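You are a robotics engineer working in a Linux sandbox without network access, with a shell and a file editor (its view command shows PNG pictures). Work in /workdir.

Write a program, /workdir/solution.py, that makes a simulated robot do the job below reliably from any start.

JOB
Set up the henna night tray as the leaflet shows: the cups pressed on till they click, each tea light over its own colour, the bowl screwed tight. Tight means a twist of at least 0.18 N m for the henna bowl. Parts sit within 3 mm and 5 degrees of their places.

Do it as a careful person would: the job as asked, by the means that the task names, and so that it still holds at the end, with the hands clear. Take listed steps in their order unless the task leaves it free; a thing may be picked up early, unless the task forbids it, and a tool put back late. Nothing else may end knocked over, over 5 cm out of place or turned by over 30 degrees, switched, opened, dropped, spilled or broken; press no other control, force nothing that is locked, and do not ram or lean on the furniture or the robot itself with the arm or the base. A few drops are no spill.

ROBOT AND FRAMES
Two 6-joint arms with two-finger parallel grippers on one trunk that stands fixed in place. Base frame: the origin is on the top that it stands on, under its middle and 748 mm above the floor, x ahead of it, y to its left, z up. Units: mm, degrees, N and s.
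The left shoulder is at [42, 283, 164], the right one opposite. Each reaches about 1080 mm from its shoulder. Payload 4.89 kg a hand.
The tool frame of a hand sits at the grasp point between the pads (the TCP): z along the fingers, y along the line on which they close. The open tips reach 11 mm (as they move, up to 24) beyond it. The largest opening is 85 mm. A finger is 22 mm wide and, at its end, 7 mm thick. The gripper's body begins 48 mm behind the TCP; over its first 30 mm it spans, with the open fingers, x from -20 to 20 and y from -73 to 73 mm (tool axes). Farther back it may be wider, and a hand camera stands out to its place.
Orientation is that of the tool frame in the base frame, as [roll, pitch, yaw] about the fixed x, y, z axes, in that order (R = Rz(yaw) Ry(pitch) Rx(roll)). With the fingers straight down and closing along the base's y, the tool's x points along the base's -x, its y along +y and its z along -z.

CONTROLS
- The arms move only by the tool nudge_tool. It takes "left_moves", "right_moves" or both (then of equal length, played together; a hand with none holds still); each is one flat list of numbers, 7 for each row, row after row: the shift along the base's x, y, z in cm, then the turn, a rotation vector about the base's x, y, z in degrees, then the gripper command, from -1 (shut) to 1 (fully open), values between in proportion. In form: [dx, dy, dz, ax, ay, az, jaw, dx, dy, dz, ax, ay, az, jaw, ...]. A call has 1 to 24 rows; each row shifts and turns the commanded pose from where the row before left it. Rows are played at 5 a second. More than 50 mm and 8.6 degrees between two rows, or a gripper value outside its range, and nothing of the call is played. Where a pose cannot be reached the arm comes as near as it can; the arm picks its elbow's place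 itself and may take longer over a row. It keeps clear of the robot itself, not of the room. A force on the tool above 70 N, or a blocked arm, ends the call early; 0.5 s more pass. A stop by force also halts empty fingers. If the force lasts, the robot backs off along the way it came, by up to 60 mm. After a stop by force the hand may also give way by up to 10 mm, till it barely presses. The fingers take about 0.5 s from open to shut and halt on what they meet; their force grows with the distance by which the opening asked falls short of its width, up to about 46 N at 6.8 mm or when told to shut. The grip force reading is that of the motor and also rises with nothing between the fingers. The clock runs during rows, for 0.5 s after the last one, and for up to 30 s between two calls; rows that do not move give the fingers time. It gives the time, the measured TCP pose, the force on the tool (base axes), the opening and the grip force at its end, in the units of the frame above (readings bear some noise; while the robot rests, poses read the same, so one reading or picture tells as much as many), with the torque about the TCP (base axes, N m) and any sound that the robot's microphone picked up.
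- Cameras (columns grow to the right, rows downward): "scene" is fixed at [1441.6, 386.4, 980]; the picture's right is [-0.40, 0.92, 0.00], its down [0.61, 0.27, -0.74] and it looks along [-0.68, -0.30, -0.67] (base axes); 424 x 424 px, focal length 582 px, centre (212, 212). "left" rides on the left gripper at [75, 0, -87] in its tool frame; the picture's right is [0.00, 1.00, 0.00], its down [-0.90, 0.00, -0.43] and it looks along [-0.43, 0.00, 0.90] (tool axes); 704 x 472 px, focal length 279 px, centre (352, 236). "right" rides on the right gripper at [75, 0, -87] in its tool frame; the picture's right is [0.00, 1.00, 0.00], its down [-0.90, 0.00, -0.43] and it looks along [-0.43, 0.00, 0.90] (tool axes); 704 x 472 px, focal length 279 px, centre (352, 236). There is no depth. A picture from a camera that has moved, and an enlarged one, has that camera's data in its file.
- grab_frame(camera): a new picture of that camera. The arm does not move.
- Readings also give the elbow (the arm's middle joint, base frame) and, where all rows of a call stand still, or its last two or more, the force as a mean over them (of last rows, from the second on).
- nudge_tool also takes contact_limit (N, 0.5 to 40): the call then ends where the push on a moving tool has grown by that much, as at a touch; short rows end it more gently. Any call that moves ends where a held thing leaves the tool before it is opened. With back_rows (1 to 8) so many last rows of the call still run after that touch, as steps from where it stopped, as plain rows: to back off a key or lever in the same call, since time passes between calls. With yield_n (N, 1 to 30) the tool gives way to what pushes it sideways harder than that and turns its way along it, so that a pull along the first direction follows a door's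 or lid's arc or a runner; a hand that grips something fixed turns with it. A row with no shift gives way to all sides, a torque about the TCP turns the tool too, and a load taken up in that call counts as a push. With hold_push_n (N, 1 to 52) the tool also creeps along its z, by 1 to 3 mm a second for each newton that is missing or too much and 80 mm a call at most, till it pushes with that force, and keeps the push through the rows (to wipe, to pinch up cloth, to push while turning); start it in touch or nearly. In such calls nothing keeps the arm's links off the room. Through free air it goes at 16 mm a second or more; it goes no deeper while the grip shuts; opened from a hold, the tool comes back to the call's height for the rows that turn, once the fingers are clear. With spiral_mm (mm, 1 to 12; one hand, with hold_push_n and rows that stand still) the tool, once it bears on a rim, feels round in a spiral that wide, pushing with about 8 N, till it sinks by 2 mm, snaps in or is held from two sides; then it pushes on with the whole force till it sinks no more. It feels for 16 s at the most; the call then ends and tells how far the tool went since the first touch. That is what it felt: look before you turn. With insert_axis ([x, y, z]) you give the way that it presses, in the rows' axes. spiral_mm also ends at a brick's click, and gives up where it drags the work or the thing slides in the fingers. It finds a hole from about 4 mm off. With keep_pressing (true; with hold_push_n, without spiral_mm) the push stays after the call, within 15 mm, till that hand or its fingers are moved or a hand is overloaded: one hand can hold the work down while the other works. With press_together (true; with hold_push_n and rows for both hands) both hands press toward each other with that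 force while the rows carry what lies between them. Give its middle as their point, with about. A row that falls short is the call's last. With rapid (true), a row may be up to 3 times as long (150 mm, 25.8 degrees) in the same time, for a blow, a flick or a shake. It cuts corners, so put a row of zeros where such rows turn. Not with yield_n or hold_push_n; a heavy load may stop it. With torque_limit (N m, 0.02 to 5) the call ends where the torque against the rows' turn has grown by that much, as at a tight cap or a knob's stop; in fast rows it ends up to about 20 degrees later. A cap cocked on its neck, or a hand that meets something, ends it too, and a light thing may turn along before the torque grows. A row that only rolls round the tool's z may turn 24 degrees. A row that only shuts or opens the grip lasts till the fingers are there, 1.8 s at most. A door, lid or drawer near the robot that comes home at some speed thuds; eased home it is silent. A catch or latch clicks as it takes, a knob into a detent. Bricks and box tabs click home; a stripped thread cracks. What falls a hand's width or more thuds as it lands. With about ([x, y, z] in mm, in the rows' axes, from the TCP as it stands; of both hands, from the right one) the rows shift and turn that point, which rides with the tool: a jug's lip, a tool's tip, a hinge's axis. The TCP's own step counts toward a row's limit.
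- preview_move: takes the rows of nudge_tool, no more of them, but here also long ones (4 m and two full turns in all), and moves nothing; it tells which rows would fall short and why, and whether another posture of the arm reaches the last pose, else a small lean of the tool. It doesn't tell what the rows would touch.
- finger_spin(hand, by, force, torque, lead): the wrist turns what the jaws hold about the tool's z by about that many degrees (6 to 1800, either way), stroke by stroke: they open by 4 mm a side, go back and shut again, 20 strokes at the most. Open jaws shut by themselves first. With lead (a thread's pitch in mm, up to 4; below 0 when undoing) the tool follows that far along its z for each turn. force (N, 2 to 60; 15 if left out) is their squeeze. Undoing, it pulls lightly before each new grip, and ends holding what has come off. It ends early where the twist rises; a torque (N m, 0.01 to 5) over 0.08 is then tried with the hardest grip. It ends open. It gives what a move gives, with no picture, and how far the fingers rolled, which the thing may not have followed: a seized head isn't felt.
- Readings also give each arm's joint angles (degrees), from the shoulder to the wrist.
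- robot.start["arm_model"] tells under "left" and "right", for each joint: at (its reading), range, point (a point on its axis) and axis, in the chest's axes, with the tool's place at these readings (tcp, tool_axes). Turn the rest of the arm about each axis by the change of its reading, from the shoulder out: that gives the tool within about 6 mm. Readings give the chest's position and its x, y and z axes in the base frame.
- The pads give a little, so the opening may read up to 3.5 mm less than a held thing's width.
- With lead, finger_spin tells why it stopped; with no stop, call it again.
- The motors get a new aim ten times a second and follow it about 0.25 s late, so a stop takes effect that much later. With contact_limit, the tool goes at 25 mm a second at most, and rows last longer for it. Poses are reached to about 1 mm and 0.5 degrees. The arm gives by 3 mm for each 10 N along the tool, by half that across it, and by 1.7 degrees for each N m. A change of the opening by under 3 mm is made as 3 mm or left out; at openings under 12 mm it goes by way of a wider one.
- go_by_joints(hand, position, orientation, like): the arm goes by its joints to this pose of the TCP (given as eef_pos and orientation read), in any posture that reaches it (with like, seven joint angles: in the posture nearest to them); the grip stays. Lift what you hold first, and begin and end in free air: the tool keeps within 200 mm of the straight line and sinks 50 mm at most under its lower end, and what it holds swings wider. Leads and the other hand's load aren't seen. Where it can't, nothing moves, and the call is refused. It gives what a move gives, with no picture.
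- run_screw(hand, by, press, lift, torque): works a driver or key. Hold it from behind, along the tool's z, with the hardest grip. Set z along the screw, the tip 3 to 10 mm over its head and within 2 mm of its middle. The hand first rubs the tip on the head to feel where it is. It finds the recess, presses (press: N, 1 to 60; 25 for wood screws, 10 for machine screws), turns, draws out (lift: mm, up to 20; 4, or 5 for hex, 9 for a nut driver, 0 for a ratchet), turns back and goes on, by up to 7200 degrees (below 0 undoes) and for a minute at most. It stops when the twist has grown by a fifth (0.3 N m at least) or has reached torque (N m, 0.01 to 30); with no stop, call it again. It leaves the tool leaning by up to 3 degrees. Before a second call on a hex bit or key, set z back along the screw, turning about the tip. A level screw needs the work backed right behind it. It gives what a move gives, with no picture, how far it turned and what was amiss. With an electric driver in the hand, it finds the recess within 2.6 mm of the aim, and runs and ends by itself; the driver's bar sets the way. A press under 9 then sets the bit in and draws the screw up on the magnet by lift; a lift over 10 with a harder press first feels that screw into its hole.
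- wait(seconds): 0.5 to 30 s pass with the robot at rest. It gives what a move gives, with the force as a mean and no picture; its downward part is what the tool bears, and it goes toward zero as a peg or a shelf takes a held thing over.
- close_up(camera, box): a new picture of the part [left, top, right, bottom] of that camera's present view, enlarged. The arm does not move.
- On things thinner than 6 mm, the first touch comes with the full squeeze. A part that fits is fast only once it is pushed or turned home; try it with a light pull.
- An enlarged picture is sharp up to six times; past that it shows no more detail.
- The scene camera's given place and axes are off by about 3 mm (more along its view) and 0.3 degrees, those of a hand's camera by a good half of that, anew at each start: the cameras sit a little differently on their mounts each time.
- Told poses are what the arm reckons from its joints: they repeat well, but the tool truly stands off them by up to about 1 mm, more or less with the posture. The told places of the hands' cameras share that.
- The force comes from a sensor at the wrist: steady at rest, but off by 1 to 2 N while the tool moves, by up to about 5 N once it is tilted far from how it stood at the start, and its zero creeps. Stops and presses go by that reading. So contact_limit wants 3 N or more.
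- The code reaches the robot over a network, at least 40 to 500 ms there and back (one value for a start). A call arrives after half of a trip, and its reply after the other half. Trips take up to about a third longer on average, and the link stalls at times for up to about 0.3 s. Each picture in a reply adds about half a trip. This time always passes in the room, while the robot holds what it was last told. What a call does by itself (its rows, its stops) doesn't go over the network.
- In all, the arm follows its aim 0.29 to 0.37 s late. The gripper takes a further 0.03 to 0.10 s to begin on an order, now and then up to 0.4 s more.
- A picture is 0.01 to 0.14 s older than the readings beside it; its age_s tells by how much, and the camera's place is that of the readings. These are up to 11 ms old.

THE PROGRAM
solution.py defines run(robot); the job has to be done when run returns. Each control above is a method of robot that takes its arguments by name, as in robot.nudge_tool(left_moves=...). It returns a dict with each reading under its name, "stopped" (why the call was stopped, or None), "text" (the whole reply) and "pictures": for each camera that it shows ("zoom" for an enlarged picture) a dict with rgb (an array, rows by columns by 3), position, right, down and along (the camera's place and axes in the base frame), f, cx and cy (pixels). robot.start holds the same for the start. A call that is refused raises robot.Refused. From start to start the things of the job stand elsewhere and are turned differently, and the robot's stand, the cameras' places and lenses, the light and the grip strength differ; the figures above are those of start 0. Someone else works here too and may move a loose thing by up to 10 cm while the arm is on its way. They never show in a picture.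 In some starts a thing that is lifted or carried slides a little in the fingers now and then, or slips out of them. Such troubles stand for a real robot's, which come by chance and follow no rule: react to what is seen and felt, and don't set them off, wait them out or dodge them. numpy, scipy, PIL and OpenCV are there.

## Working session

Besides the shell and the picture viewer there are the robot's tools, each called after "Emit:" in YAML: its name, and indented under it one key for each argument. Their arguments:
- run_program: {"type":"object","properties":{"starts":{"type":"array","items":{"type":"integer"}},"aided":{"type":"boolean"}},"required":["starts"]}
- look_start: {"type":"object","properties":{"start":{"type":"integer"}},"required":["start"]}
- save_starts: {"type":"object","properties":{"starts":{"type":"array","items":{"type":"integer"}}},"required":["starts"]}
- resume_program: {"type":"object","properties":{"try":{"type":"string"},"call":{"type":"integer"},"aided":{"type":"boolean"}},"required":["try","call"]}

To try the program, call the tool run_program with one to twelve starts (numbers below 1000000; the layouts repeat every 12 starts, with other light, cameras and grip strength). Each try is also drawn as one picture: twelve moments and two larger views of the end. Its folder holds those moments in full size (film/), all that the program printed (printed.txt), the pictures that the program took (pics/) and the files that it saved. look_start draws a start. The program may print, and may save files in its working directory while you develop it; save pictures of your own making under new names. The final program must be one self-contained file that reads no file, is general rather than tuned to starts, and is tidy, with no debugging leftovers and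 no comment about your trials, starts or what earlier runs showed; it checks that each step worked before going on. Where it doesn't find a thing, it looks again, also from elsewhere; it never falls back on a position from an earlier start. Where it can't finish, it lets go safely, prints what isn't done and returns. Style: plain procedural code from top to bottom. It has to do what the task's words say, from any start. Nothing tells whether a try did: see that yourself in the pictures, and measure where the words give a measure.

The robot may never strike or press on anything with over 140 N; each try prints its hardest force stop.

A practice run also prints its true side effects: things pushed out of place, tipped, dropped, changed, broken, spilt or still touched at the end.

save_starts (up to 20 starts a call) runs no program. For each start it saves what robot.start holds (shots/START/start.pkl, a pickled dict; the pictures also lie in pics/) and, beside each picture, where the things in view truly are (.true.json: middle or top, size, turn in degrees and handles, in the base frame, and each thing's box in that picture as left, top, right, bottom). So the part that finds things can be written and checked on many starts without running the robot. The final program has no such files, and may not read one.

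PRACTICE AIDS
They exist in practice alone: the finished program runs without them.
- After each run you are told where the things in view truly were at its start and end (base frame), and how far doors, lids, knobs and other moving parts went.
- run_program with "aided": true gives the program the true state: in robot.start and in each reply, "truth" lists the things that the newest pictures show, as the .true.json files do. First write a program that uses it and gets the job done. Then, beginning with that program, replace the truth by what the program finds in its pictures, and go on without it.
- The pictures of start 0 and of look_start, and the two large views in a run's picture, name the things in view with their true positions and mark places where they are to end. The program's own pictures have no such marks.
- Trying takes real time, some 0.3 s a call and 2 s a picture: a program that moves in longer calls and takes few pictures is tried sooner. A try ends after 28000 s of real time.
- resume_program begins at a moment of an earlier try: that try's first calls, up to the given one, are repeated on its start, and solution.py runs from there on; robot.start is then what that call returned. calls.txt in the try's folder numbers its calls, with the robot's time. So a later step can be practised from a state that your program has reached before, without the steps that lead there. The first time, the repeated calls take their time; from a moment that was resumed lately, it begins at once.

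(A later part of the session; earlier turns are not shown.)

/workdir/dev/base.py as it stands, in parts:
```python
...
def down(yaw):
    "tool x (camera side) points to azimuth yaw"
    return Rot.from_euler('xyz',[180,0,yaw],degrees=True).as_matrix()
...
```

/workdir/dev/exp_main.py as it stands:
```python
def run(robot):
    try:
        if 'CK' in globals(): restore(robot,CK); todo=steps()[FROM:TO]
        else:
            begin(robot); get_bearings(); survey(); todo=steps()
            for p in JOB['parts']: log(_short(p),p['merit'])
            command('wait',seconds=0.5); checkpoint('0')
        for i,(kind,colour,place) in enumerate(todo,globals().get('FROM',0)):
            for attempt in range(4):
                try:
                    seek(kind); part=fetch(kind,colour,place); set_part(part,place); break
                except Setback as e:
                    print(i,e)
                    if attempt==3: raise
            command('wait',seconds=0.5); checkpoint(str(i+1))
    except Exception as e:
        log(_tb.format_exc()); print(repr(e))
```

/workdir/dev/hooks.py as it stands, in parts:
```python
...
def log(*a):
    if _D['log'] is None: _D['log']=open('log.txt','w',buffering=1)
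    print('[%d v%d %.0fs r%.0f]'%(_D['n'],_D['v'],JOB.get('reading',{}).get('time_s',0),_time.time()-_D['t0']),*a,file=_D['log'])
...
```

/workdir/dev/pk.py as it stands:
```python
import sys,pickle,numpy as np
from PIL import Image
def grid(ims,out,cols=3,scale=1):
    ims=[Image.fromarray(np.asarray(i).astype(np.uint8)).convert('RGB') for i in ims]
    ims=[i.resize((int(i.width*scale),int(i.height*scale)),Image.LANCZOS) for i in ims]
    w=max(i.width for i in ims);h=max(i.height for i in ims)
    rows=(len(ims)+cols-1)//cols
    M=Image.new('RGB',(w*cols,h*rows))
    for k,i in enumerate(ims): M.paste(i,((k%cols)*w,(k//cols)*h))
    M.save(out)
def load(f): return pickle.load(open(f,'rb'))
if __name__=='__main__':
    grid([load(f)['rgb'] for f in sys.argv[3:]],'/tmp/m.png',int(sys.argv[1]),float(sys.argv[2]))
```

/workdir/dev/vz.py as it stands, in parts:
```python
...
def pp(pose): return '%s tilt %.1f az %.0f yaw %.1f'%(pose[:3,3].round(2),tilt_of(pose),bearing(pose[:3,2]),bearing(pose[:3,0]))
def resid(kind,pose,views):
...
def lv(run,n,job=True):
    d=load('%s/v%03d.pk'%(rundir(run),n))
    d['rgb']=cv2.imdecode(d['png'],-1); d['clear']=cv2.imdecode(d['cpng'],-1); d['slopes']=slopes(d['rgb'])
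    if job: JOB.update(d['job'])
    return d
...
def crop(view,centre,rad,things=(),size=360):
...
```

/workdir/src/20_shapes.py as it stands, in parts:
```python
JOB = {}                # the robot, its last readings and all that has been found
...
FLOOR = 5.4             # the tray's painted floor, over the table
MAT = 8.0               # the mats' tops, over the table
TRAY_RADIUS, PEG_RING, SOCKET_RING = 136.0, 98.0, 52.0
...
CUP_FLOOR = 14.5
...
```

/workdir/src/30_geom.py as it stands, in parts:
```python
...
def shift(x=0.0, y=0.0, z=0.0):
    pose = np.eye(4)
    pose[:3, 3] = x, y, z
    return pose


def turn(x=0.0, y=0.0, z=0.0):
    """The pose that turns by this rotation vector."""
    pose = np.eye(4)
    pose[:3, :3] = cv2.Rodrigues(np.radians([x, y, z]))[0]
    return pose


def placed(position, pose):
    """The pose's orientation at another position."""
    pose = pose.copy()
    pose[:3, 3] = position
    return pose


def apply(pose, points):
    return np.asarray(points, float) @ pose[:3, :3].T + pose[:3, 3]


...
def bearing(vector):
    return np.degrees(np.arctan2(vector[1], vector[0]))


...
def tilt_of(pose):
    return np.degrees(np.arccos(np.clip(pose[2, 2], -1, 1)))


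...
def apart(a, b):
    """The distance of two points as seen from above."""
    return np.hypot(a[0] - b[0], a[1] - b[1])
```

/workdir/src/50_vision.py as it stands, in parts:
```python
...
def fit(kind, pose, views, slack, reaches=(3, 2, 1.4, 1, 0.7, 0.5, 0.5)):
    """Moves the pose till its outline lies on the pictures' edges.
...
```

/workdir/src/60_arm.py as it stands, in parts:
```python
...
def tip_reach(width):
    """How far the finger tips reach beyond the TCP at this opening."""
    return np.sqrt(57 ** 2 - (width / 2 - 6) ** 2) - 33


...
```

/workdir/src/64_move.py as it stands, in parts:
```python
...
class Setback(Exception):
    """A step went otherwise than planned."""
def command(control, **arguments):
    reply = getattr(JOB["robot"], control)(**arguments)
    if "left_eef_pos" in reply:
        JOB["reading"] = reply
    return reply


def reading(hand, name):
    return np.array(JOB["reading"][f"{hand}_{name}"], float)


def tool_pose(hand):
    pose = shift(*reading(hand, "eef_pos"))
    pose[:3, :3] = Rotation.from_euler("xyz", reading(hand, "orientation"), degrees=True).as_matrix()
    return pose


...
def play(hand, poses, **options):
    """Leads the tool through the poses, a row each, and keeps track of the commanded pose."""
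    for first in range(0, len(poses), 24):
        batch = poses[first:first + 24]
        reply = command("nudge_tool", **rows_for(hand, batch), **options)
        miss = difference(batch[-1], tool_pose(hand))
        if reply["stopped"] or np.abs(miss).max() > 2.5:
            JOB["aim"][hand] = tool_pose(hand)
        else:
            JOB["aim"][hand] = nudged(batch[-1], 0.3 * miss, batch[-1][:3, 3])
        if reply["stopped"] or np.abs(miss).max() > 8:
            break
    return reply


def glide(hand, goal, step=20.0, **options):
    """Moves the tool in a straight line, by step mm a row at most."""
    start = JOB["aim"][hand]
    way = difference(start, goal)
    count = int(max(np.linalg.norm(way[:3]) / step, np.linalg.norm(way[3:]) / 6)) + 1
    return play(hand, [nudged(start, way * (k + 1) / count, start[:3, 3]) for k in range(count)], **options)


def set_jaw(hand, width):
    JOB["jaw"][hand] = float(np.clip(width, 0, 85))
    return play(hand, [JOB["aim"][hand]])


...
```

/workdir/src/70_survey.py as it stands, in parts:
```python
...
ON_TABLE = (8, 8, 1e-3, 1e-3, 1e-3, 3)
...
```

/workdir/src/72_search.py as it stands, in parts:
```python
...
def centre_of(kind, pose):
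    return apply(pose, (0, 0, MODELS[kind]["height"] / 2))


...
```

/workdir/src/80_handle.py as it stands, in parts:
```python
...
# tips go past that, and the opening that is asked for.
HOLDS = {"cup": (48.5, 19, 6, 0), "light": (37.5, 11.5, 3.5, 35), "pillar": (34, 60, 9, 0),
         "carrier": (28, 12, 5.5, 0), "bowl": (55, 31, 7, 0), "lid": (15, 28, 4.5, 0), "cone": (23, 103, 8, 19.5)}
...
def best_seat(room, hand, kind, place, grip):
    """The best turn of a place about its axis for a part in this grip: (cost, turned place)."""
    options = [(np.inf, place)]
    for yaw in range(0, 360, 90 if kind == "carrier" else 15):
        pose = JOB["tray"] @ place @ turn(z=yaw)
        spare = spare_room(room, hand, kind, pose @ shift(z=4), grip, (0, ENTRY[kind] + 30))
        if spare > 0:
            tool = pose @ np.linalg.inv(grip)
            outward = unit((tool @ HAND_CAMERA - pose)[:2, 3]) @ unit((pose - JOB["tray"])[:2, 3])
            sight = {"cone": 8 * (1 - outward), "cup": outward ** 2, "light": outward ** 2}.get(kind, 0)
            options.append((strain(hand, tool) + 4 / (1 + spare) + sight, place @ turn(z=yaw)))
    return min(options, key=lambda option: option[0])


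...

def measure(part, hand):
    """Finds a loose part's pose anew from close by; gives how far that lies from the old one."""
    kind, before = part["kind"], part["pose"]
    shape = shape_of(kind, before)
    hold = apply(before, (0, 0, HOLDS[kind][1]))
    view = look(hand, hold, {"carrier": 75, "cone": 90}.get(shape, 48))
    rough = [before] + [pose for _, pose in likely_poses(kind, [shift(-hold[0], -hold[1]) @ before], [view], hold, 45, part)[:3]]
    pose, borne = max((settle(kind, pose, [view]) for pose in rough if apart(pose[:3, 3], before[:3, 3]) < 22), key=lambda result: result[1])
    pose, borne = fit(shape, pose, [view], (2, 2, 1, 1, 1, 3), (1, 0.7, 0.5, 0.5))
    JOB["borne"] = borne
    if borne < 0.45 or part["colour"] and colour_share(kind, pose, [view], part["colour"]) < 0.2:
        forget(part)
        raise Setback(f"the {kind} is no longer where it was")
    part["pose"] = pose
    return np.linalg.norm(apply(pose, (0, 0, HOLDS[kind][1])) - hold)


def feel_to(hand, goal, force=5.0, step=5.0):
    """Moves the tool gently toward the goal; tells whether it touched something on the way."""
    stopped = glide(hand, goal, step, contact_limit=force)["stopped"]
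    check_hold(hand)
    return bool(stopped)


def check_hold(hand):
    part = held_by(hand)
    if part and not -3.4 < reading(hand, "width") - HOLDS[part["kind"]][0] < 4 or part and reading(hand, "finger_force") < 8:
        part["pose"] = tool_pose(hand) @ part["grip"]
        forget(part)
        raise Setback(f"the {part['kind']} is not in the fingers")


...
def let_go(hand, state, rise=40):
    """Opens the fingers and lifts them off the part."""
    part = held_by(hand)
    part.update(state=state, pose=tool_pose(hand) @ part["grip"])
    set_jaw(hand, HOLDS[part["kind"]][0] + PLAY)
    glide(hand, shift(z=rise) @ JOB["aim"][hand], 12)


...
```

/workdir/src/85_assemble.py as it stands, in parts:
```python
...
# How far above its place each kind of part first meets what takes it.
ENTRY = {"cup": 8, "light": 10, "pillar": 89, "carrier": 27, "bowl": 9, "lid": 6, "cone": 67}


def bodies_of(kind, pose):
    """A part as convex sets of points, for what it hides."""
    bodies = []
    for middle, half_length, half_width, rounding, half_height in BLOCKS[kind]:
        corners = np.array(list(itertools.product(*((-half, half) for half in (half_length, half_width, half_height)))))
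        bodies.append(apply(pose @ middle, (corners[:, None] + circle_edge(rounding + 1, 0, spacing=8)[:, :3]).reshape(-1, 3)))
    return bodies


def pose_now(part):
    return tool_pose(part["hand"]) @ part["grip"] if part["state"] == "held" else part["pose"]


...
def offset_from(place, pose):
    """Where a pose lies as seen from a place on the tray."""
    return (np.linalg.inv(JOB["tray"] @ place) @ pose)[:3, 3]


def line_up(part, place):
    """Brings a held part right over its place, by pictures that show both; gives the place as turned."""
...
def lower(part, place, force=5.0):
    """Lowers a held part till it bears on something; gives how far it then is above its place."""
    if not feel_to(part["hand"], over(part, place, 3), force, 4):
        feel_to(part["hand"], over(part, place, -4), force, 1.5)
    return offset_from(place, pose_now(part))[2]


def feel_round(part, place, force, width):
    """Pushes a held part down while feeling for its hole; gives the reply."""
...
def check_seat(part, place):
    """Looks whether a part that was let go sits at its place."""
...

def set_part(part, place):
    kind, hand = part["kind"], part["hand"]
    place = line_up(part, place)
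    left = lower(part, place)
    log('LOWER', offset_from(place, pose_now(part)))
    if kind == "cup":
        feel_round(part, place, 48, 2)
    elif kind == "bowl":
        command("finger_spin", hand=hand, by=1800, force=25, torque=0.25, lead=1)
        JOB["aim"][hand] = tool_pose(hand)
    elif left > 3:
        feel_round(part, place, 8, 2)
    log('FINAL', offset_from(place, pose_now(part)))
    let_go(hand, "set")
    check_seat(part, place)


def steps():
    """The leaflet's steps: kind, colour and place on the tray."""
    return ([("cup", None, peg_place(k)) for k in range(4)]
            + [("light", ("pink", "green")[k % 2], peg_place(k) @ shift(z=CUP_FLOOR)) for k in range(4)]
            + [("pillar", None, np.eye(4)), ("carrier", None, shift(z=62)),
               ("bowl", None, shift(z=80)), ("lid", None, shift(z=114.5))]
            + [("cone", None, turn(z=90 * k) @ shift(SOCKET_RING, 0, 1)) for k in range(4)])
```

```bash
cd /workdir && cat > /tmp/t1.py <<'E'
from vz import *
import vz
ims=[]
for n in (43,44,47,48,45,46):
    v=lv(11,n); h=v['camera']; eye=v['eye'][:3,3]
    p=min((p for p in JOB['parts'] if p['kind']=='light'),key=lambda p:apart(pose_now(p)[:3,3],tool_pose(h)[:3,3]))
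    pose=pose_now(p)
    f,b=fit('light',pose,[v],(5,5,5,5,5,3)); print(n,'free',pp(f),b,'ground',JOB['table']+8)
    if p['state']=='loose':
        g=shift(f[0,3],f[1,3],JOB['table']+8)
        g,b=fit('light',g,[v],(5,5,1e-3,1e-3,1e-3,3)); print('   level',pp(g),b)
        resid('light',g,[v]); f=g
    ims.append(crop(v,centre_of('light',f),30,[('light',f)],420))
grid(ims,3)
E
./py /tmp/t1.py
```

```text
43 free [ 534.9  -251.83    0.17] tilt 1.3 az -82 yaw -0.0 0.9901960784313726 ground 1.0505366254533417
   level [ 534.89 -251.82    1.05] tilt 0.0 az -84 yaw -0.0 0.9607843137254902
    (19.0, 1.0) 28 dr,dz [ 0.04 -0.08] res 0.03
    (19.0, 15.5) 60 dr,dz [-0.05  0.28] res 0.19
44 free [ 534.87 -251.5     1.11] tilt 1.6 az -78 yaw 0.0 0.9509803921568627 ground 1.0505366254533417
   level [ 534.94 -251.76    1.05] tilt 0.0 az -79 yaw -0.0 0.9313725490196079
    (19.0, 1.0) 28 dr,dz [0.05 0.22] res 0.02
    (19.0, 15.5) 60 dr,dz [-0.29  0.05] res 0.11
47 free [ 459.09 -182.22   -1.09] tilt 1.8 az -0 yaw -0.0 0.9411764705882353 ground 1.0505366254533417
   level [ 458.9  -181.83    1.05] tilt 0.0 az -35 yaw -0.0 0.8823529411764706
    (19.0, 1.0) 28 dr,dz [ 0.   -0.42] res 0.02
    (19.0, 15.5) 60 dr,dz [-0.06  0.19] res 0.07
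48 free [ 458.88 -181.77    0.48] tilt 2.3 az -36 yaw 0.2 0.9705882352941176 ground 1.0505366254533417
   level [ 459.1  -181.99    1.05] tilt 0.0 az -6 yaw 0.0 0.900990099009901
    (19.0, 1.0) 25 dr,dz [ 0.12 -0.29] res 0.04
    (19.0, 15.5) 60 dr,dz [-0.2   0.32] res 0.11
45 free [545.05 -47.17  38.43] tilt 0.8 az 92 yaw 119.7 0.9594594594594594 ground 1.0505366254533417
46 free [544.68 -45.96  16.6 ] tilt 1.0 az -15 yaw 118.5 0.8627450980392157 ground 1.0505366254533417Traceback (most recent call last):
    format = EXTENSION[ext]
             ~~~~~~~~~^^^^^
KeyError: ''

The above exception was the direct cause of the following exception:

Traceback (most recent call last):
  File "/tmp/t1.py", line 14, in <module>
    grid(ims,3)
    ~~~~^^^^^^^
  File "/workdir/dev/pk.py", line 10, in grid
    M.save(out)
    ~~~~~~^^^^^
ValueError: unknown file extension: 
```

View /tmp/m.png

```text
The path /tmp/m.png does not exist. Please provide a valid path.
```

```bash
cd /workdir && cat dev/pk.py; sed -i 's/grid(ims,3)/grid(ims,cols=3)/' /tmp/t1.py; ./py /tmp/t1.py > /dev/null
```

```text
import sys,pickle,numpy as np
from PIL import Image
def grid(ims,out,cols=3,scale=1):
    ims=[Image.fromarray(np.asarray(i).astype(np.uint8)).convert('RGB') for i in ims]
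    ims=[i.resize((int(i.width*scale),int(i.height*scale)),Image.LANCZOS) for i in ims]
    w=max(i.width for i in ims);h=max(i.height for i in ims)
    rows=(len(ims)+cols-1)//cols
    M=Image.new('RGB',(w*cols,h*rows))
    for k,i in enumerate(ims): M.paste(i,((k%cols)*w,(k//cols)*h))
    M.save(out)
def load(f): return pickle.load(open(f,'rb'))
if __name__=='__main__':
    grid([load(f)['rgb'] for f in sys.argv[3:]],'/tmp/m.png',int(sys.argv[1]),float(sys.argv[2]))Traceback (most recent call last):
  File "/tmp/t1.py", line 14, in <module>
    grid(ims,cols=3)
    ~~~~^^^^^^^^^^^^
TypeError: grid() missing 1 required positional argument: 'out'
```

View /tmp/m.png

```text
The path /tmp/m.png does not exist. Please provide a valid path.
```

```bash
cd /workdir && sed -i "s#def grid(ims,out,cols=3,scale=1)#def grid(ims,cols=3,scale=1,out='/tmp/m.png')#; s#,'/tmp/m.png',int#,int#" dev/pk.py; ./py /tmp/t1.py > /dev/null
```

```text
(no output)
```

View /tmp/m.png

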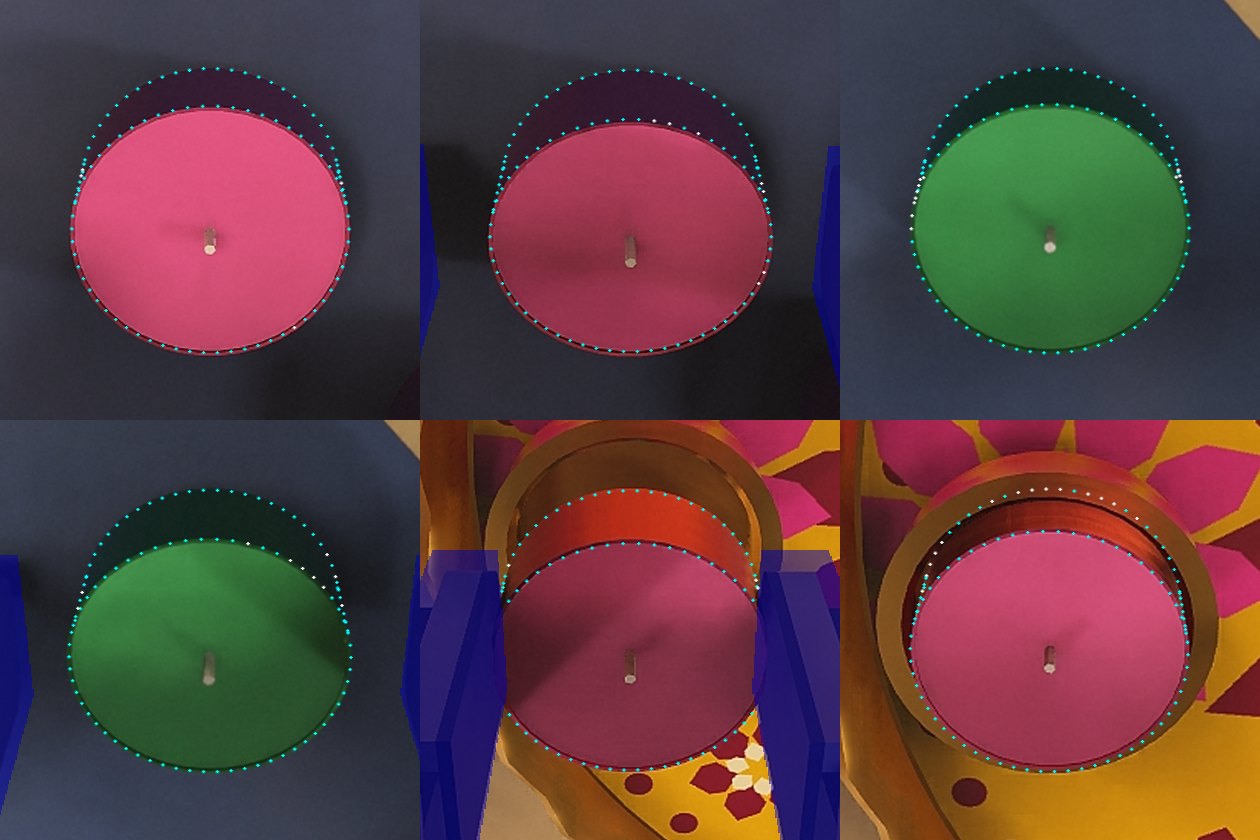

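```bash
cd /workdir && python3 - <<'E'
import re
def sub(f,a,b):
    s=open(f).read(); assert s.count(a)==1,(f,a,s.count(a)); open(f,'w').write(s.replace(a,b))
sub('src/64_move.py','''        if reply["stopped"] or np.abs(miss).max() > 2.5:
            JOB["aim"][hand] = tool_pose(hand)
''','''        if not reply["stopped"] and np.linalg.norm(reading(hand, "contact_force")) > 4:
            JOB["aim"][hand] = batch[-1]
        elif reply["stopped"] or np.abs(miss).max() > 2.5:
            JOB["aim"][hand] = tool_pose(hand)
''')
sub('src/80_handle.py','"light": (37.5, 11.5, 3.5, 35)','"light": (38, 11.5, 3.5, 34)')
sub('src/80_handle.py','pose @ shift(z=4), grip','pose @ shift(z=7), grip')
sub('src/80_handle.py','''    pose, borne = fit(shape, pose, [view], (2, 2, 1, 1, 1, 3), (1, 0.7, 0.5, 0.5))
    JOB''','''    slack, ground = (2, 2, 1, 1, 1, 3), ground_near(pose[:3, 3])
    if tilt_of(pose) < 4 and abs(pose[2, 3] - ground) < 4 and kind != "cone":
        pose, slack = shift(*pose[:2, 3], ground) @ turn(z=bearing(pose[:3, 0])), ON_TABLE
    pose, borne = fit(shape, pose, [view], slack, (1.5, 1, 0.7, 0.5, 0.5))
    JOB''')
sub('src/80_handle.py','''def measure(part, hand):''','''def ground_near(point):
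    """The height of the tray's floor, a mat or the table, whichever the point is likely to be on."""
    grounds = (FLOOR,) if apart(point, JOB["tray"][:3, 3]) < TRAY_RADIUS else (0, MAT)
    return JOB["table"] + min(grounds, key=lambda ground: abs(JOB["table"] + ground - point[2]))


def measure(part, hand):''')
sub('src/80_handle.py','''    if part and not -3.4 < reading(hand, "width") - HOLDS[part["kind"]][0] < 4 or part and reading(hand, "finger_force") < 8:
        part''','''    if part is None:
        return
    width, _, _, asked = HOLDS[part["kind"]]
    if not max(width - 4, asked + 1) < reading(hand, "width") < width + 4:
        part''')
s=open('src/85_assemble.py').read()
a=s.index('def set_part'); b=s.index('def steps')
s=s[:a]+'''def insert(part, place):
    """Lowers a held part into its place, and feels for the way in where it sits up on a rim."""
    kind, hand = part["kind"], part["hand"]
    for width in (1.5, 2.5, 0):
        left = lower(part, place)
        log('LOWER', offset_from(place, pose_now(part)))
        if left < SHORT[kind]:
            return
        if width:
            feel_round(part, place, 8, width)
    glide(hand, shift(z=ENTRY[kind] + 14 - left) @ JOB["aim"][hand], 6)
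    raise Setback(f"the {kind} does not go down into its place")


def press_cup(part, place):
    """Presses on a cup's floor with the shut fingers, harder and harder; tells whether it clicked."""
    hand = part["hand"]
    set_jaw(hand, 0)
    touch = placed(apply(JOB["tray"] @ place, (0, 0, CUP_FLOOR + tip_reach(0))), JOB["aim"][hand])
    if feel_to(hand, shift(z=4) @ touch):
        raise Setback("the fingers met something on their way into the cup")
    for depth in range(5, 24, 3):
        reply = glide(hand, shift(z=-depth) @ touch, 1.5)
        if "heard" in reply or reading(hand, "contact_force")[2] > 50:
            break
    glide(hand, shift(z=25) @ touch, 4)
    return "heard" in reply


def screw_bowl(part, place):
    hand = part["hand"]
    command("finger_spin", hand=hand, by=1800, force=25, torque=0.25, lead=1)
    JOB["aim"][hand] = tool_pose(hand)
    JOB["jaw"][hand] = float(reading(hand, "width"))


def set_part(part, place):
    kind, hand = part["kind"], part["hand"]
    place = line_up(part, place)
    insert(part, place)
    if kind == "bowl":
        screw_bowl(part, place)
    let_go(hand, "set")
    check_seat(part, place)
    if kind == "cup":
        press_cup(part, place)
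        set_jaw(hand, 66)
        check_seat(part, place)


'''+s[b:]
s=s.replace('''

def bodies_of''','''
# How far above its place it may at most be when the fingers have set it down.
SHORT = {"cup": 3, "light": 6, "pillar": 2.5, "carrier": 3, "bowl": 12, "lid": 3, "cone": 3}


def bodies_of''',1).replace('"cone": 67}\n\n#','"cone": 67}\n#')
open('src/85_assemble.py','w').write(s)
E
cat > dev/sub.py <<'E'
def sub(f,a,b):
    f=__import__('glob').glob('/workdir/src/%s*'%f)[0]
    s=open(f).read(); assert s.count(a)==1,(f,a,s.count(a)); open(f,'w').write(s.replace(a,b))
def func(f,name,new):
    """replace the whole top-level function"""
    import re
    f=__import__('glob').glob('/workdir/src/%s*'%f)[0]
    s=open(f).read(); m=re.search(r'^def %s\(.*?(?=^\S|\Z)'%name,s,re.S|re.M); assert m,name
    tail='\n\n\n' if m.end()<len(s) else '\n'
    open(f,'w').write(s[:m.start()]+(new.strip('\n')+tail if new.strip() else '')+s[m.end():])
E
sed -i 's/for attempt in range(4)/for attempt in range(3)/; s/attempt==3/attempt==2/' dev/exp_main.py
./rs 10 15 0 0 11
```

```text
runs/010_start15 call 39
1768 solution.py
```

Emit:
resume_program:
  try: "010_start15"
  call: 39

```text
start 15: the program ran to its end; ended at 559 s after 223 calls; force stops 0; side effects: none; picture: runs/012_start15/film.png
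truly, at the start (base frame, mm): henna tray middle [484.0, 24.0, 40.0], turned 90.0 degrees; turned pillar middle [479.0, 399.0, 32.0], turned 88.0 degrees; cone carrier middle [545.0, 281.0, 10.0], turned 118.0 degrees; domed lid middle [583.0, -172.0, 20.0], turned -76.0 degrees; bridal henna cone middle [394.0, 247.0, 61.0], turned 88.0 degrees; tea light middle [535.0, -251.0, 9.0], turned -89.0 degrees; bridal henna cone middle [396.0, 297.0, 61.0], turned 88.0 degrees; tea light middle [603.0, -357.0, 9.0], turned 46.0 degrees; bridal henna cone middle [397.0, 347.0, 61.0], turned 88.0 degrees; tea light middle [592.0, -280.0, 9.0], turned -33.0 degrees; bridal henna cone middle [399.0, 397.0, 61.0], turned 88.0 degrees; tea light middle [459.0, -182.0, 9.0], turned 88.0 degrees; henna bowl middle [604.0, 389.0, 21.0], turned -2.0 degrees; candle cup middle [376.0, -335.0, 13.0], turned -2.0 degrees; candle cup middle [364.0, -259.0, 13.0], turned -120.0 degrees; candle cup middle [341.0, -183.0, 13.0], turned 84.0 degrees
truly, at the end (base frame, mm): henna tray middle [483.0, 25.0, 40.0], turned 90.0 degrees; turned pillar middle [483.0, 25.0, 29.0], turned 36.0 degrees; cone carrier middle [483.0, 25.0, 69.0], turned 90.0 degrees; domed lid middle [583.0, -172.0, 20.0], turned -76.0 degrees; bridal henna cone middle [394.0, 247.0, 61.0], turned 88.0 degrees; tea light middle [552.0, -45.0, 23.0], turned -134.0 degrees; bridal henna cone middle [396.0, 297.0, 61.0], turned 88.0 degrees; tea light middle [413.0, -44.0, 23.0], turned 0.0 degrees; bridal henna cone middle [397.0, 347.0, 61.0], turned 88.0 degrees; tea light middle [414.0, 94.0, 23.0], turned 12.0 degrees; bridal henna cone middle [399.0, 397.0, 61.0], turned 88.0 degrees; tea light middle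 [553.0, 93.0, 23.0], turned 87.0 degrees; henna bowl middle [483.0, 25.0, 99.0], turned -12.0 degrees; candle cup middle [414.0, 94.0, 11.0], turned 133.0 degrees; candle cup middle [553.0, 93.0, 11.0], turned -136.0 degrees; candle cup middle [552.0, -45.0, 11.0], turned -171.0 degrees
3 the cup is no longer where it was
```

```bash
cd /workdir && ./lg 12 15 46 66 200; ./lg 12 15 0 999 200 | grep -E "SEAT|LOWER|heard"; ./lg 12 15 182 999 420
```

```text
[46 v21]  l 2  [341.2,-183.8,49.2] [179.9,-0.1,119.9] F [-0.6,-0.8,-0.8] Mz -0.01 w 48.0 41.4 
[46 v21] > set_part (cup,[69.3,69.3,0.0] t0.0/0 y0.0)
[46 v21] > line_up (cup,[69.3,69.3,0.0] t0.0/0 y0.0)
[47 v21]  l 19  [552.4,-44.7,54.9] [179.8,-0.1,-135.9] F [0.3,-1.1,-0.5] Mz 0.0 w 48.0 42.3 
[48 v22] = measure_tray (v22) -> None borne 0.70 [484.2,24.4,-1.2] t0.0/37 y-90.4
[48 v22] = measure_grip (cup,v22) -> None borne 0.88 [0.5,-0.2,34.7] t179.8/60 y119.9
[49 v22]  l 2  [553.5,-45.0,45.8] [179.8,-0.1,-135.5] F [-0.4,-0.9,0.0] Mz 0.0 w 48.0 41.8 
[49 v22] = line_up (cup,[69.3,69.3,0.0] t0.0/0 y0.0) -> [69.3,69.3,0.0] t0.0/0 y-165.0  
[50 v22]  l 3 {cl: 5.0} [553.0,-44.9,36.0] [179.8,-0.1,-135.5] F [-0.3,-1.7,-0.9] Mz 0.0 w 48.0 41.7 
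[51 v22]  l 5 {cl: 5.0} [553.3,-44.9,34.3] [179.8,-0.1,-135.5] F [-0.7,-1.4,0.2] Mz 0.0 w 48.0 41.9 [row 4 (left hand): TOUCH]
[51 v22] LOWER [ 0.07 -0.05  0.83]
[51 v22] > let_go (left,set)
[52 v22]  l 1  [553.3,-44.9,34.2] [179.8,-0.1,-135.5] F [-0.6,-1.3,0.2] Mz 0.0 w 66.7 0.0 
[53 v22]  l 4  [553.0,-44.8,74.3] [179.9,-0.1,-135.5] F [-0.4,0.2,0.3] Mz -0.01 w 66.7 0.0 
[54 v23] = measure_tray (v23) -> None borne 0.86 [484.2,24.3,-1.3] t0.0/37 y-90.5
[54 v23] SEAT cup [0.31 0.13 0.62] 0.18531162536309634 0.9322033898305084
[54 v23] > press_cup (<cup  set [552.7,-45.3,-0.7] t0.2/25 y104.5>,[69.3,69.3,0.0] t0.0/0 y-165.0)
[55 v23]  l 1  [553.0,-44.8,74.4] [179.8,-0.1,-135.5] F [-0.6,0.0,0.2] Mz 0.0 w 0.0 31.4 
[56 v23]  l 7 {cl: 5.0} [553.3,-45.2,40.8] [179.9,-0.1,-135.5] F [-0.5,-1.1,0.2] Mz 0.0 w 0.0 31.0 
[57 v23]  l 6  [553.8,-45.8,39.3] [179.9,0.1,-135.5] F [-2.9,3.0,15.9] Mz 0.0 w 0.0 31.5 
[58 v23]  l 3  [553.9,-45.6,39.2] [-179.9,0.0,-135.5] F [-4.3,2.0,21.9] Mz 0.01 w 0.0 32.4 
[59 v23]  l 3  [553.6,-45.5,38.0] [180.0,0.1,-135.5] F [-4.9,4.9,26.5] Mz 0.0 w 0.0 32.0 [heard: snap]
[60 v23]  l 10  [553.0,-45.6,61.6] [179.8,-0.1,-135.5] F [0.1,-0.7,-0.3] Mz -0.01 w 0.0 31.0 
[60 v23] = press_cup (<cup  set [552.7,-45.3,-0.7] t0.2/25 y104.5>,[69.3,69.3,0.0] t0.0/0 y-165.0) -> True  
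[61 v23]  l 1  [553.0,-45.6,61.5] [179.8,-0.1,-135.5] F [0.4,-0.8,-0.3] Mz -0.01 w 66.5 0.1 
[62 v24] = measure_tray (v24) -> None borne 0.88 [484.1,24.2,-1.4] t0.0/37 y-90.4
[62 v24] SEAT cup [-0.01 -0.12 -0.41] 0.24903948285239658 0.9265536723163842
[63 v24]    . wait l 0 {seconds: 0.5} [553.0,-45.6,61.5] [179.8,-0.1,-135.5] F [0.3,-0.5,-0.2] Mz -0.01 w 66.5 0.1 
[63 v24] CHECKPOINT 1 call 63
[63 v24] > seek (cup)
[63 v24] = choose_grasp (cup,[-69.3,69.3,0.0] t0.0/0 y0.0) -> (left,[-0.0,-0.0,34.0] t180.0/90 y150.0,None)  
[63 v24] > pick (cup,left,[-0.0,-0.0,34.0] t180.0/90 y150.0)
[64 v24]  l 16  [364.8,-259.5,80.8] [-179.8,0.1,150.0] F [-0.7,-1.0,0.2] Mz 0.0 w 66.5 0.0 
[65 v25] = measure (cup,left) -> 1.35 borne 0.93 
[66 v25]  l 10 {cl: 5.0} [363.7,-259.3,34.8] [-179.8,0.1,150.0] F [0.2,-0.4,0.5] Mz 0.0 w 66.5 0.0 
[51 v22] LOWER [ 0.07 -0.05  0.83]
[54 v23] SEAT cup [0.31 0.13 0.62] 0.18531162536309634 0.9322033898305084
[59 v23]  l 3  [553.6,-45.5,38.0] [180.0,0.1,-135.5] F [-4.9,4.9,26.5] Mz 0.0 w 0.0 32.0 [heard: snap]
[62 v24] SEAT cup [-0.01 -0.12 -0.41] 0.24903948285239658 0.9265536723163842
[74 v27] LOWER [0.37 0.11 0.99]
[77 v28] SEAT cup [0.34 0.07 0.91] 0.1560813280666178 0.864406779661017
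[83 v28]  l 3  [553.4,93.4,37.9] [-179.8,0.1,134.2] F [-10.1,3.6,35.7] Mz -0.01 w 0.0 32.1 [heard: snap]
[86 v29] SEAT cup [-0.03 -0.   -0.22] 0.1253926822871686 0.8757062146892656
[98 v32] LOWER [-0.23 -0.23  0.75]
[101 v33] SEAT cup [ 0.09 -0.05  0.68] 0.09428892286328007 0.8587570621468926
[105 v33]  l 3  [414.8,93.6,38.2] [179.6,0.2,-134.9] F [-2.5,4.7,23.8] Mz 0.0 w 0.0 32.2 [heard: snap]
[108 v34] SEAT cup [-0.   -0.18 -0.34] 0.08236117481358941 0.9209039548022598
[130 v42] LOWER [0.15 0.19 0.64]
[133 v43] SEAT cup [0.16 0.18 0.8 ] 0.14139877682004756 0.8926553672316384
[136 v43]  r 6  [415.8,-44.2,38.3] [180.0,-0.1,-60.6] F [-4.6,-3.4,16.9] Mz 0.02 w 0.0 32.1 [heard: snap]
[139 v44] SEAT cup [ 0.02  0.06 -0.25] 0.18139339099353663 0.903954802259887
[151 v47] LOWER [-0.27 -0.05  1.49]
[154 v48] SEAT light [ 0.08  0.21 -0.65] 2.0325873491482547 0.7352941176470589
[167 v51] LOWER [-0.24 -0.33  1.83]
[170 v52] SEAT light [-0.09 -0.62  1.11] 0.9818523328947802 0.8725490196078431
[183 v55] LOWER [-0.15 -0.02  1.85]
[186 v56] SEAT light [ 0.03 -0.28 -0.66] 1.8366601969149552 0.7647058823529411
[198 v59] LOWER [-0.01  0.28  2.39]
[201 v60] SEAT light [0.23 0.13 0.17] 0.691469832424087 0.8627450980392157
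[214 v63] LOWER [ 0.45  0.33 -0.24]
[217 v64] SEAT pillar [-0.15  0.46 -0.84] 0.21660122454656422 0.7322834645669292
[229 v67] LOWER [-0.07  0.3  -0.27]
[232 v68] SEAT carrier [-0.16  0.19 -0.09] 0.0442491286495048 0.8
[257 v75] LOWER [-0.15 -0.02  7.02]
[261 v76] SEAT bowl [-0.26 -0.07  0.27] 0.4061950816599548 0.8584905660377359
[182 v55]  r 3 {cl: 5.0} [415.0,93.9,46.4] [-179.1,1.1,-135.3] F [0.0,0.6,0.4] Mz 0.02 w 37.7 17.5 
[183 v55]  r 5 {cl: 5.0} [414.8,94.2,45.6] [-179.1,1.1,-135.3] F [0.3,0.2,1.2] Mz 0.02 w 37.7 18.2 [row 4 (right hand): TOUCH]
[183 v55] LOWER [-0.15 -0.02  1.85]
[183 v55] > let_go (right,set)
[184 v55]  r 1  [414.8,94.2,45.5] [-179.1,1.1,-135.3] F [0.0,0.4,0.5] Mz 0.01 w 56.4 0.1 
[185 v55]  r 4  [414.5,93.9,85.8] [-179.1,1.1,-135.3] F [-0.2,0.5,0.2] Mz 0.0 w 56.4 0.1 
[186 v56] = measure_tray (v56) -> None borne 0.85 [484.1,24.0,-0.8] t0.0/36 y-90.3
[186 v56] SEAT light [ 0.03 -0.28 -0.66] 1.8366601969149552 0.7647058823529411
[187 v56]    . wait r 0 {seconds: 0.5} [414.5,93.9,85.8] [-179.1,1.1,-135.3] F [0.0,0.4,0.3] Mz -0.01 w 56.4 0.1 
[187 v56] CHECKPOINT 7 call 187
[187 v56] > seek (light)
[187 v56] = choose_grasp (light,[69.3,-69.3,14.5] t0.0/0 y0.0) -> (right,[-0.0,-0.0,30.5] t180.0/90 y180.0,None)  
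[187 v56] > pick (light,right,[-0.0,-0.0,30.5] t180.0/90 y180.0)
[188 v56]  r 16  [602.9,-356.4,78.6] [-179.8,-0.3,179.8] F [0.3,-0.2,0.3] Mz 0.04 w 56.4 0.1 
[189 v57] = measure (light,right) -> 1.51 borne 1.00 
[190 v57]  r 10 {cl: 5.0} [603.0,-356.6,31.3] [179.8,0.0,179.8] F [0.2,0.1,0.7] Mz 0.02 w 56.4 0.1 
[191 v58] = measure (light,right) -> 0.35 borne 1.00 
[192 v58]  r 1  [603.0,-356.6,31.4] [179.8,0.0,179.8] F [-0.7,0.3,2.5] Mz 0.03 w 37.2 14.8 
[193 v58]  r 2  [602.9,-356.5,45.5] [179.8,0.1,179.8] F [-0.2,0.0,-0.2] Mz 0.02 w 37.2 14.9 
[193 v58] > set_part (light,[69.3,-69.3,14.5] t0.0/0 y0.0)
[193 v58] > line_up (light,[69.3,-69.3,14.5] t0.0/0 y0.0)
[194 v58]  r 16  [413.8,-44.2,67.3] [-180.0,-0.4,134.5] F [-0.1,0.1,0.3] Mz 0.02 w 37.2 14.3 
[195 v59] = measure_tray (v59) -> None borne 0.63 [484.4,24.1,-0.8] t0.0/36 y-90.4
[195 v59] = measure_grip (light,v59) -> None borne 1.00 [-0.4,-0.4,29.5] t178.6/159 y179.8
[196 v59]  r 3  [414.1,-44.2,57.1] [179.6,1.1,134.5] F [-0.3,0.6,0.4] Mz 0.03 w 37.2 14.3 
[196 v59] = line_up (light,[69.3,-69.3,14.5] t0.0/0 y0.0) -> [69.3,-69.3,14.5] t0.0/0 y45.0  
[197 v59]  r 3 {cl: 5.0} [414.1,-43.6,46.5] [179.6,1.1,134.5] F [0.3,0.1,0.4] Mz 0.02 w 37.2 14.7 
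[198 v59]  r 5 {cl: 5.0} [414.2,-43.7,45.6] [179.6,1.1,134.5] F [0.0,0.5,0.8] Mz 0.02 w 37.2 14.8 [row 3 (right hand): TOUCH]
[198 v59] LOWER [-0.01  0.28  2.39]
[198 v59] > let_go (right,set)
[199 v59]  r 1  [414.1,-43.6,45.5] [179.6,1.6,134.5] F [0.4,0.2,0.5] Mz 0.02 w 56.4 0.1 
[200 v59]  r 4  [413.6,-43.7,85.6] [179.6,1.6,134.5] F [0.0,0.7,0.1] Mz 0.01 w 56.4 0.0 
[201 v60] = measure_tray (v60) -> None borne 0.86 [484.2,24.3,-0.9] t0.0/36 y-90.3
[201 v60] SEAT light [0.23 0.13 0.17] 0.691469832424087 0.8627450980392157
[202 v60]    . wait r 0 {seconds: 0.5} [413.6,-43.6,85.6] [179.6,1.6,134.5] F [-0.2,0.7,-0.2] Mz 0.02 w 56.4 0.1 
[202 v60] CHECKPOINT 8 call 202
[202 v60] > seek (pillar)
[202 v60] = choose_grasp (pillar,[0.0,0.0,0.0] t0.0/0 y0.0) -> (left,[-0.0,-0.0,73.9] t180.0/90 y-165.0,None)  
[202 v60] > pick (pillar,left,[-0.0,-0.0,73.9] t180.0/90 y-165.0)
[203 v60]  r 19  [157.0,-235.3,708.9] [179.6,0.1,-157.8] F [0.0,0.8,0.0] Mz 0.01 w 56.4 0.0 
[204 v60]  l 19  [478.3,399.3,120.9] [-179.9,0.0,-164.8] F [-0.4,-0.8,1.0] Mz -0.01 w 52.3 0.0 
[205 v61] = measure (pillar,left) -> 0.36 borne 0.92 
[206 v61]  l 10 {cl: 5.0} [478.1,399.0,75.6] [-179.9,0.0,-164.8] F [0.1,0.0,1.1] Mz 0.0 w 52.3 0.0 
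[207 v62] = measure (pillar,left) -> 0.25 borne 0.97 
[208 v62]  l 1  [478.2,399.0,75.8] [-179.9,0.1,-164.8] F [-0.3,0.0,0.8] Mz 0.0 w 31.7 42.0 
[209 v62]  l 2  [478.2,399.0,89.7] [-179.9,0.1,-164.8] F [-0.6,-0.1,0.1] Mz -0.04 w 31.7 41.7 
[209 v62] > set_part (pillar,[0.0,0.0,0.0] t0.0/0 y0.0)
[209 v62] > line_up (pillar,[0.0,0.0,0.0] t0.0/0 y0.0)
[210 v62]  l 18  [482.9,25.3,177.2] [179.9,0.0,149.8] F [0.0,0.2,0.4] Mz -0.02 w 31.7 41.9 
[211 v63] = measure_tray (v63) -> None borne 0.90 [483.9,24.1,-1.6] t0.0/35 y-90.5
[211 v63] = measure_grip (pillar,v63) -> None borne 0.80 [-0.5,-0.0,74.7] t179.7/-136 y-165.0
[212 v63]  l 3  [483.5,24.6,166.3] [180.0,0.4,149.8] F [0.2,0.1,-0.1] Mz -0.01 w 31.7 42.2 
[212 v63] = line_up (pillar,[0.0,0.0,0.0] t0.0/0 y0.0) -> [0.0,0.0,0.0] t0.0/0 y45.0  
[213 v63]  l 23 {cl: 5.0} [483.3,24.7,77.0] [180.0,0.5,149.8] F [-0.6,0.5,0.8] Mz 0.0 w 31.7 41.6 
[214 v63]  l 5 {cl: 5.0} [483.4,24.6,72.9] [180.0,0.5,149.8] F [-0.1,-0.4,1.6] Mz 0.01 w 31.7 41.4 [row 5 (left hand): TOUCH]
[214 v63] LOWER [ 0.45  0.33 -0.24]
[214 v63] > let_go (left,set)
[215 v63]  l 1  [483.4,24.6,72.8] [180.0,0.5,149.8] F [-0.4,-0.5,0.9] Mz 0.0 w 52.3 0.1 
[216 v63]  l 4  [483.3,25.0,112.9] [180.0,0.5,149.8] F [0.2,-0.7,-0.4] Mz -0.01 w 52.3 0.0 
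[217 v64] = measure_tray (v64) -> None borne 0.87 [483.8,24.2,-1.5] t0.0/34 y-90.4
[217 v64] SEAT pillar [-0.15  0.46 -0.84] 0.21660122454656422 0.7322834645669292
[218 v64]    . wait l 0 {seconds: 0.5} [483.2,25.0,112.9] [180.0,0.5,149.8] F [0.1,-0.7,-0.3] Mz -0.01 w 52.3 0.1 
[218 v64] CHECKPOINT 9 call 218
[218 v64] > seek (carrier)
[218 v64] = choose_grasp (carrier,[0.0,0.0,62.0] t0.0/0 y0.0) -> (left,[-0.0,-0.0,29.9] t180.0/90 y150.0,None)  
[218 v64] > pick (carrier,left,[-0.0,-0.0,29.9] t180.0/90 y150.0)
[219 v64]  l 11  [544.4,281.8,75.6] [180.0,-0.2,176.7] F [0.1,-0.8,0.7] Mz 0.0 w 46.3 0.1 
[220 v65] = measure (carrier,left) -> 0.71 borne 0.95 
[221 v65]  l 9 {cl: 5.0} [544.8,281.8,30.8] [-180.0,-0.2,177.2] F [0.2,0.6,1.0] Mz 0.0 w 46.3 0.0 
[222 v66] = measure (carrier,left) -> 0.09 borne 0.86 
[223 v66]  l 1  [544.8,281.8,30.9] [-180.0,-0.2,177.3] F [0.1,-0.2,1.4] Mz 0.02 w 29.5 41.4 
[224 v66]  l 2  [544.8,281.5,44.4] [-180.0,-0.2,177.2] F [-0.4,-0.4,-0.9] Mz -0.01 w 29.5 41.7 
[224 v66] > set_part (carrier,[0.0,0.0,62.0] t0.0/0 y0.0)
[224 v66] > line_up (carrier,[0.0,0.0,62.0] t0.0/0 y0.0)
[225 v66]  l 14  [483.8,25.0,130.5] [-179.8,0.0,149.0] F [0.8,-1.0,-0.7] Mz 0.01 w 29.5 41.5 
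[226 v67] = measure_tray (v67) -> None borne 0.90 [483.9,24.2,-1.4] t0.0/33 y-90.4
[226 v67] = measure_grip (carrier,v67) -> None borne 0.89 [-0.0,0.2,29.4] t179.6/-69 y149.5
[227 v67]  l 3  [484.3,24.2,120.8] [-179.3,-0.1,149.0] F [-0.3,-0.1,-0.8] Mz 0.0 w 29.5 42.3 
[227 v67] = line_up (carrier,[0.0,0.0,62.0] t0.0/0 y0.0) -> [0.0,0.0,62.0] t0.0/0 y90.0  
[228 v67]  l 7 {cl: 5.0} [484.3,24.4,92.7] [-179.3,-0.1,149.0] F [-1.1,0.1,-1.3] Mz -0.01 w 29.5 41.5 
[229 v67]  l 5 {cl: 5.0} [484.0,24.5,89.7] [-179.5,-0.2,149.1] F [-1.1,-0.2,1.1] Mz 0.0 w 29.5 41.7 [row 5 (left hand): TOUCH]
[229 v67] LOWER [-0.07  0.3  -0.27]
[229 v67] > let_go (left,set)
[230 v67]  l 1  [484.0,24.5,89.7] [-179.5,-0.2,149.1] F [-1.1,0.2,0.7] Mz -0.01 w 46.3 0.0 
[231 v67]  l 4  [484.2,24.4,130.0] [-179.5,-0.1,149.1] F [-0.3,-0.2,0.3] Mz -0.02 w 46.3 0.0 
[232 v68] = measure_tray (v68) -> None borne 0.90 [484.0,24.0,-1.4] t0.0/33 y-90.4
[232 v68] SEAT carrier [-0.16  0.19 -0.09] 0.0442491286495048 0.8
[233 v68]    . wait l 0 {seconds: 0.5} [484.2,24.5,129.7] [-179.5,-0.2,149.0] F [-0.3,-0.2,0.5] Mz -0.02 w 46.3 0.1 
[233 v68] CHECKPOINT 10 call 233
[233 v68] > seek (bowl)
[233 v68] > make_room (bowl)
[234 v68]  l 19  [166.2,240.4,708.8] [179.8,-0.1,160.5] F [-0.8,-0.1,0.2] Mz -0.01 w 46.3 0.1 
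[235 v68]  r 14  [119.4,136.2,291.1] [-150.1,-0.1,-97.1] F [-0.6,0.6,1.2] Mz 0.03 w 45.6 0.1 
[237 v70] = measure_leaflet (right) -> 4.41 borne 0.46 
[238 v70]  r 11 {cl: 5.0} [144.5,130.6,248.5] [-150.1,-0.1,-97.6] F [-0.4,0.5,1.1] Mz 0.04 w 45.6 0.0 
[239 v70]  r 1  [144.2,130.8,249.3] [-150.1,0.0,-97.7] F [-1.4,0.5,3.6] Mz -0.07 w 2.9 37.5 
[240 v70]  r 2  [144.2,130.7,249.5] [-150.2,0.0,-97.7] F [-0.4,0.2,-1.4] Mz 0.02 w 2.9 36.8 
[241 v70]  r 4 {cl: 6} [156.4,138.3,249.7] [-150.3,-0.1,-102.8] F [-1.8,0.5,0.4] Mz -0.02 w 2.9 37.4 
[242 v70]  r 2  [155.8,138.4,249.3] [-150.2,-0.1,-102.9] F [-1.7,-0.2,4.7] Mz 0.14 w 2.9 36.8 
[243 v70]  r 1  [156.8,138.2,247.9] [-150.2,-0.1,-102.9] F [-0.9,0.4,0.5] Mz 0.05 w 44.9 0.1 
[244 v70]  r 5  [132.1,143.5,291.0] [-150.2,-0.1,-102.9] F [-0.6,0.7,0.4] Mz 0.02 w 44.9 0.0 
[246 v72] = measure_leaflet (right) -> 3.68 borne 0.66 
[246 v72] = make_room (bowl) -> True  
[246 v72] = choose_grasp (bowl,[0.0,0.0,80.0] t0.0/0 y0.0) -> (left,[-0.0,-0.0,43.8] t180.0/90 y-165.0,None)  
[246 v72] > pick (bowl,left,[-0.0,-0.0,43.8] t180.0/90 y-165.0)
[247 v72]  r 14  [160.1,-237.5,709.1] [180.0,0.2,-158.7] F [0.0,0.6,-0.3] Mz 0.0 w 44.9 0.0 
[248 v72]  l 21  [603.8,389.4,90.3] [179.8,-0.3,-164.9] F [-0.6,-0.3,1.2] Mz 0.0 w 73.7 0.0 
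[249 v73] = measure (bowl,left) -> 0.22 borne 0.92 
[250 v73]  l 10 {cl: 5.0} [604.0,389.6,45.5] [179.8,-0.3,-164.9] F [-0.7,-0.6,1.3] Mz 0.0 w 73.7 0.0 
[251 v74] = measure (bowl,left) -> 0.05 borne 0.93 
[252 v74]  l 1  [603.8,389.6,45.7] [-179.9,-0.2,-164.9] F [0.3,0.2,1.6] Mz -0.01 w 54.5 41.4 
[253 v74]  l 2  [603.4,389.6,59.2] [180.0,-0.2,-164.9] F [-0.3,-0.4,-0.7] Mz -0.01 w 54.5 41.3 
[253 v74] > set_part (bowl,[0.0,0.0,80.0] t0.0/0 y0.0)
[253 v74] > line_up (bowl,[0.0,0.0,80.0] t0.0/0 y0.0)
[254 v74]  l 21  [484.5,24.4,145.6] [179.9,-0.1,149.7] F [-0.8,-0.4,-0.1] Mz 0.02 w 54.0 40.2 
[255 v75] = measure_tray (v75) -> None borne 0.90 [483.8,24.2,-1.5] t0.0/32 y-90.4
[255 v75] = measure_grip (bowl,v75) -> None borne 0.92 [0.5,-0.2,44.4] t179.6/178 y-164.9
[256 v75]  l 2  [483.9,24.2,136.4] [-179.9,0.4,149.7] F [-0.3,-1.3,-0.6] Mz 0.0 w 54.0 39.5 
[256 v75] = line_up (bowl,[0.0,0.0,80.0] t0.0/0 y0.0) -> [0.0,0.0,80.0] t0.0/0 y45.0  
[257 v75]  l 3 {cl: 5.0} [483.9,24.4,130.0] [180.0,0.4,149.7] F [0.1,-0.6,1.1] Mz 0.0 w 54.0 39.3 [row 3 (left hand): TOUCH]
[257 v75] LOWER [-0.15 -0.02  7.02]
[257 v75] > screw_bowl (bowl,[0.0,0.0,80.0] t0.0/0 y45.0)
[258 v75]    . finger l 0 {by: 1800,force: 25,torque: 0.25,lead: 1} [483.2,23.8,126.8] [180.0,0.2,-0.6] F [-0.5,-0.9,0.3] Mz -0.02 w 67.9 0.1 [fingers rolled: 1050.0,strokes: 7]
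[258 v75] > let_go (left,set)
[259 v75]  l 1  [482.7,24.6,126.9] [180.0,0.2,-0.5] F [-0.4,-0.9,0.5] Mz -0.01 w 73.2 0.0 
[260 v75]  l 4  [483.1,24.2,166.4] [180.0,0.2,-0.5] F [-0.5,-0.9,0.6] Mz -0.01 w 73.2 0.0 
[261 v76] = measure_tray (v76) -> None borne 0.87 [482.7,24.4,-1.2] t0.0/33 y-90.6
[261 v76] SEAT bowl [-0.26 -0.07  0.27] 0.4061950816599548 0.8584905660377359
[262 v76]    . wait l 0 {seconds: 0.5} [483.1,24.2,166.4] [180.0,0.2,-0.5] F [-0.6,-0.8,0.3] Mz 0.0 w 73.2 0.1 
[262 v76] CHECKPOINT 11 call 262
```

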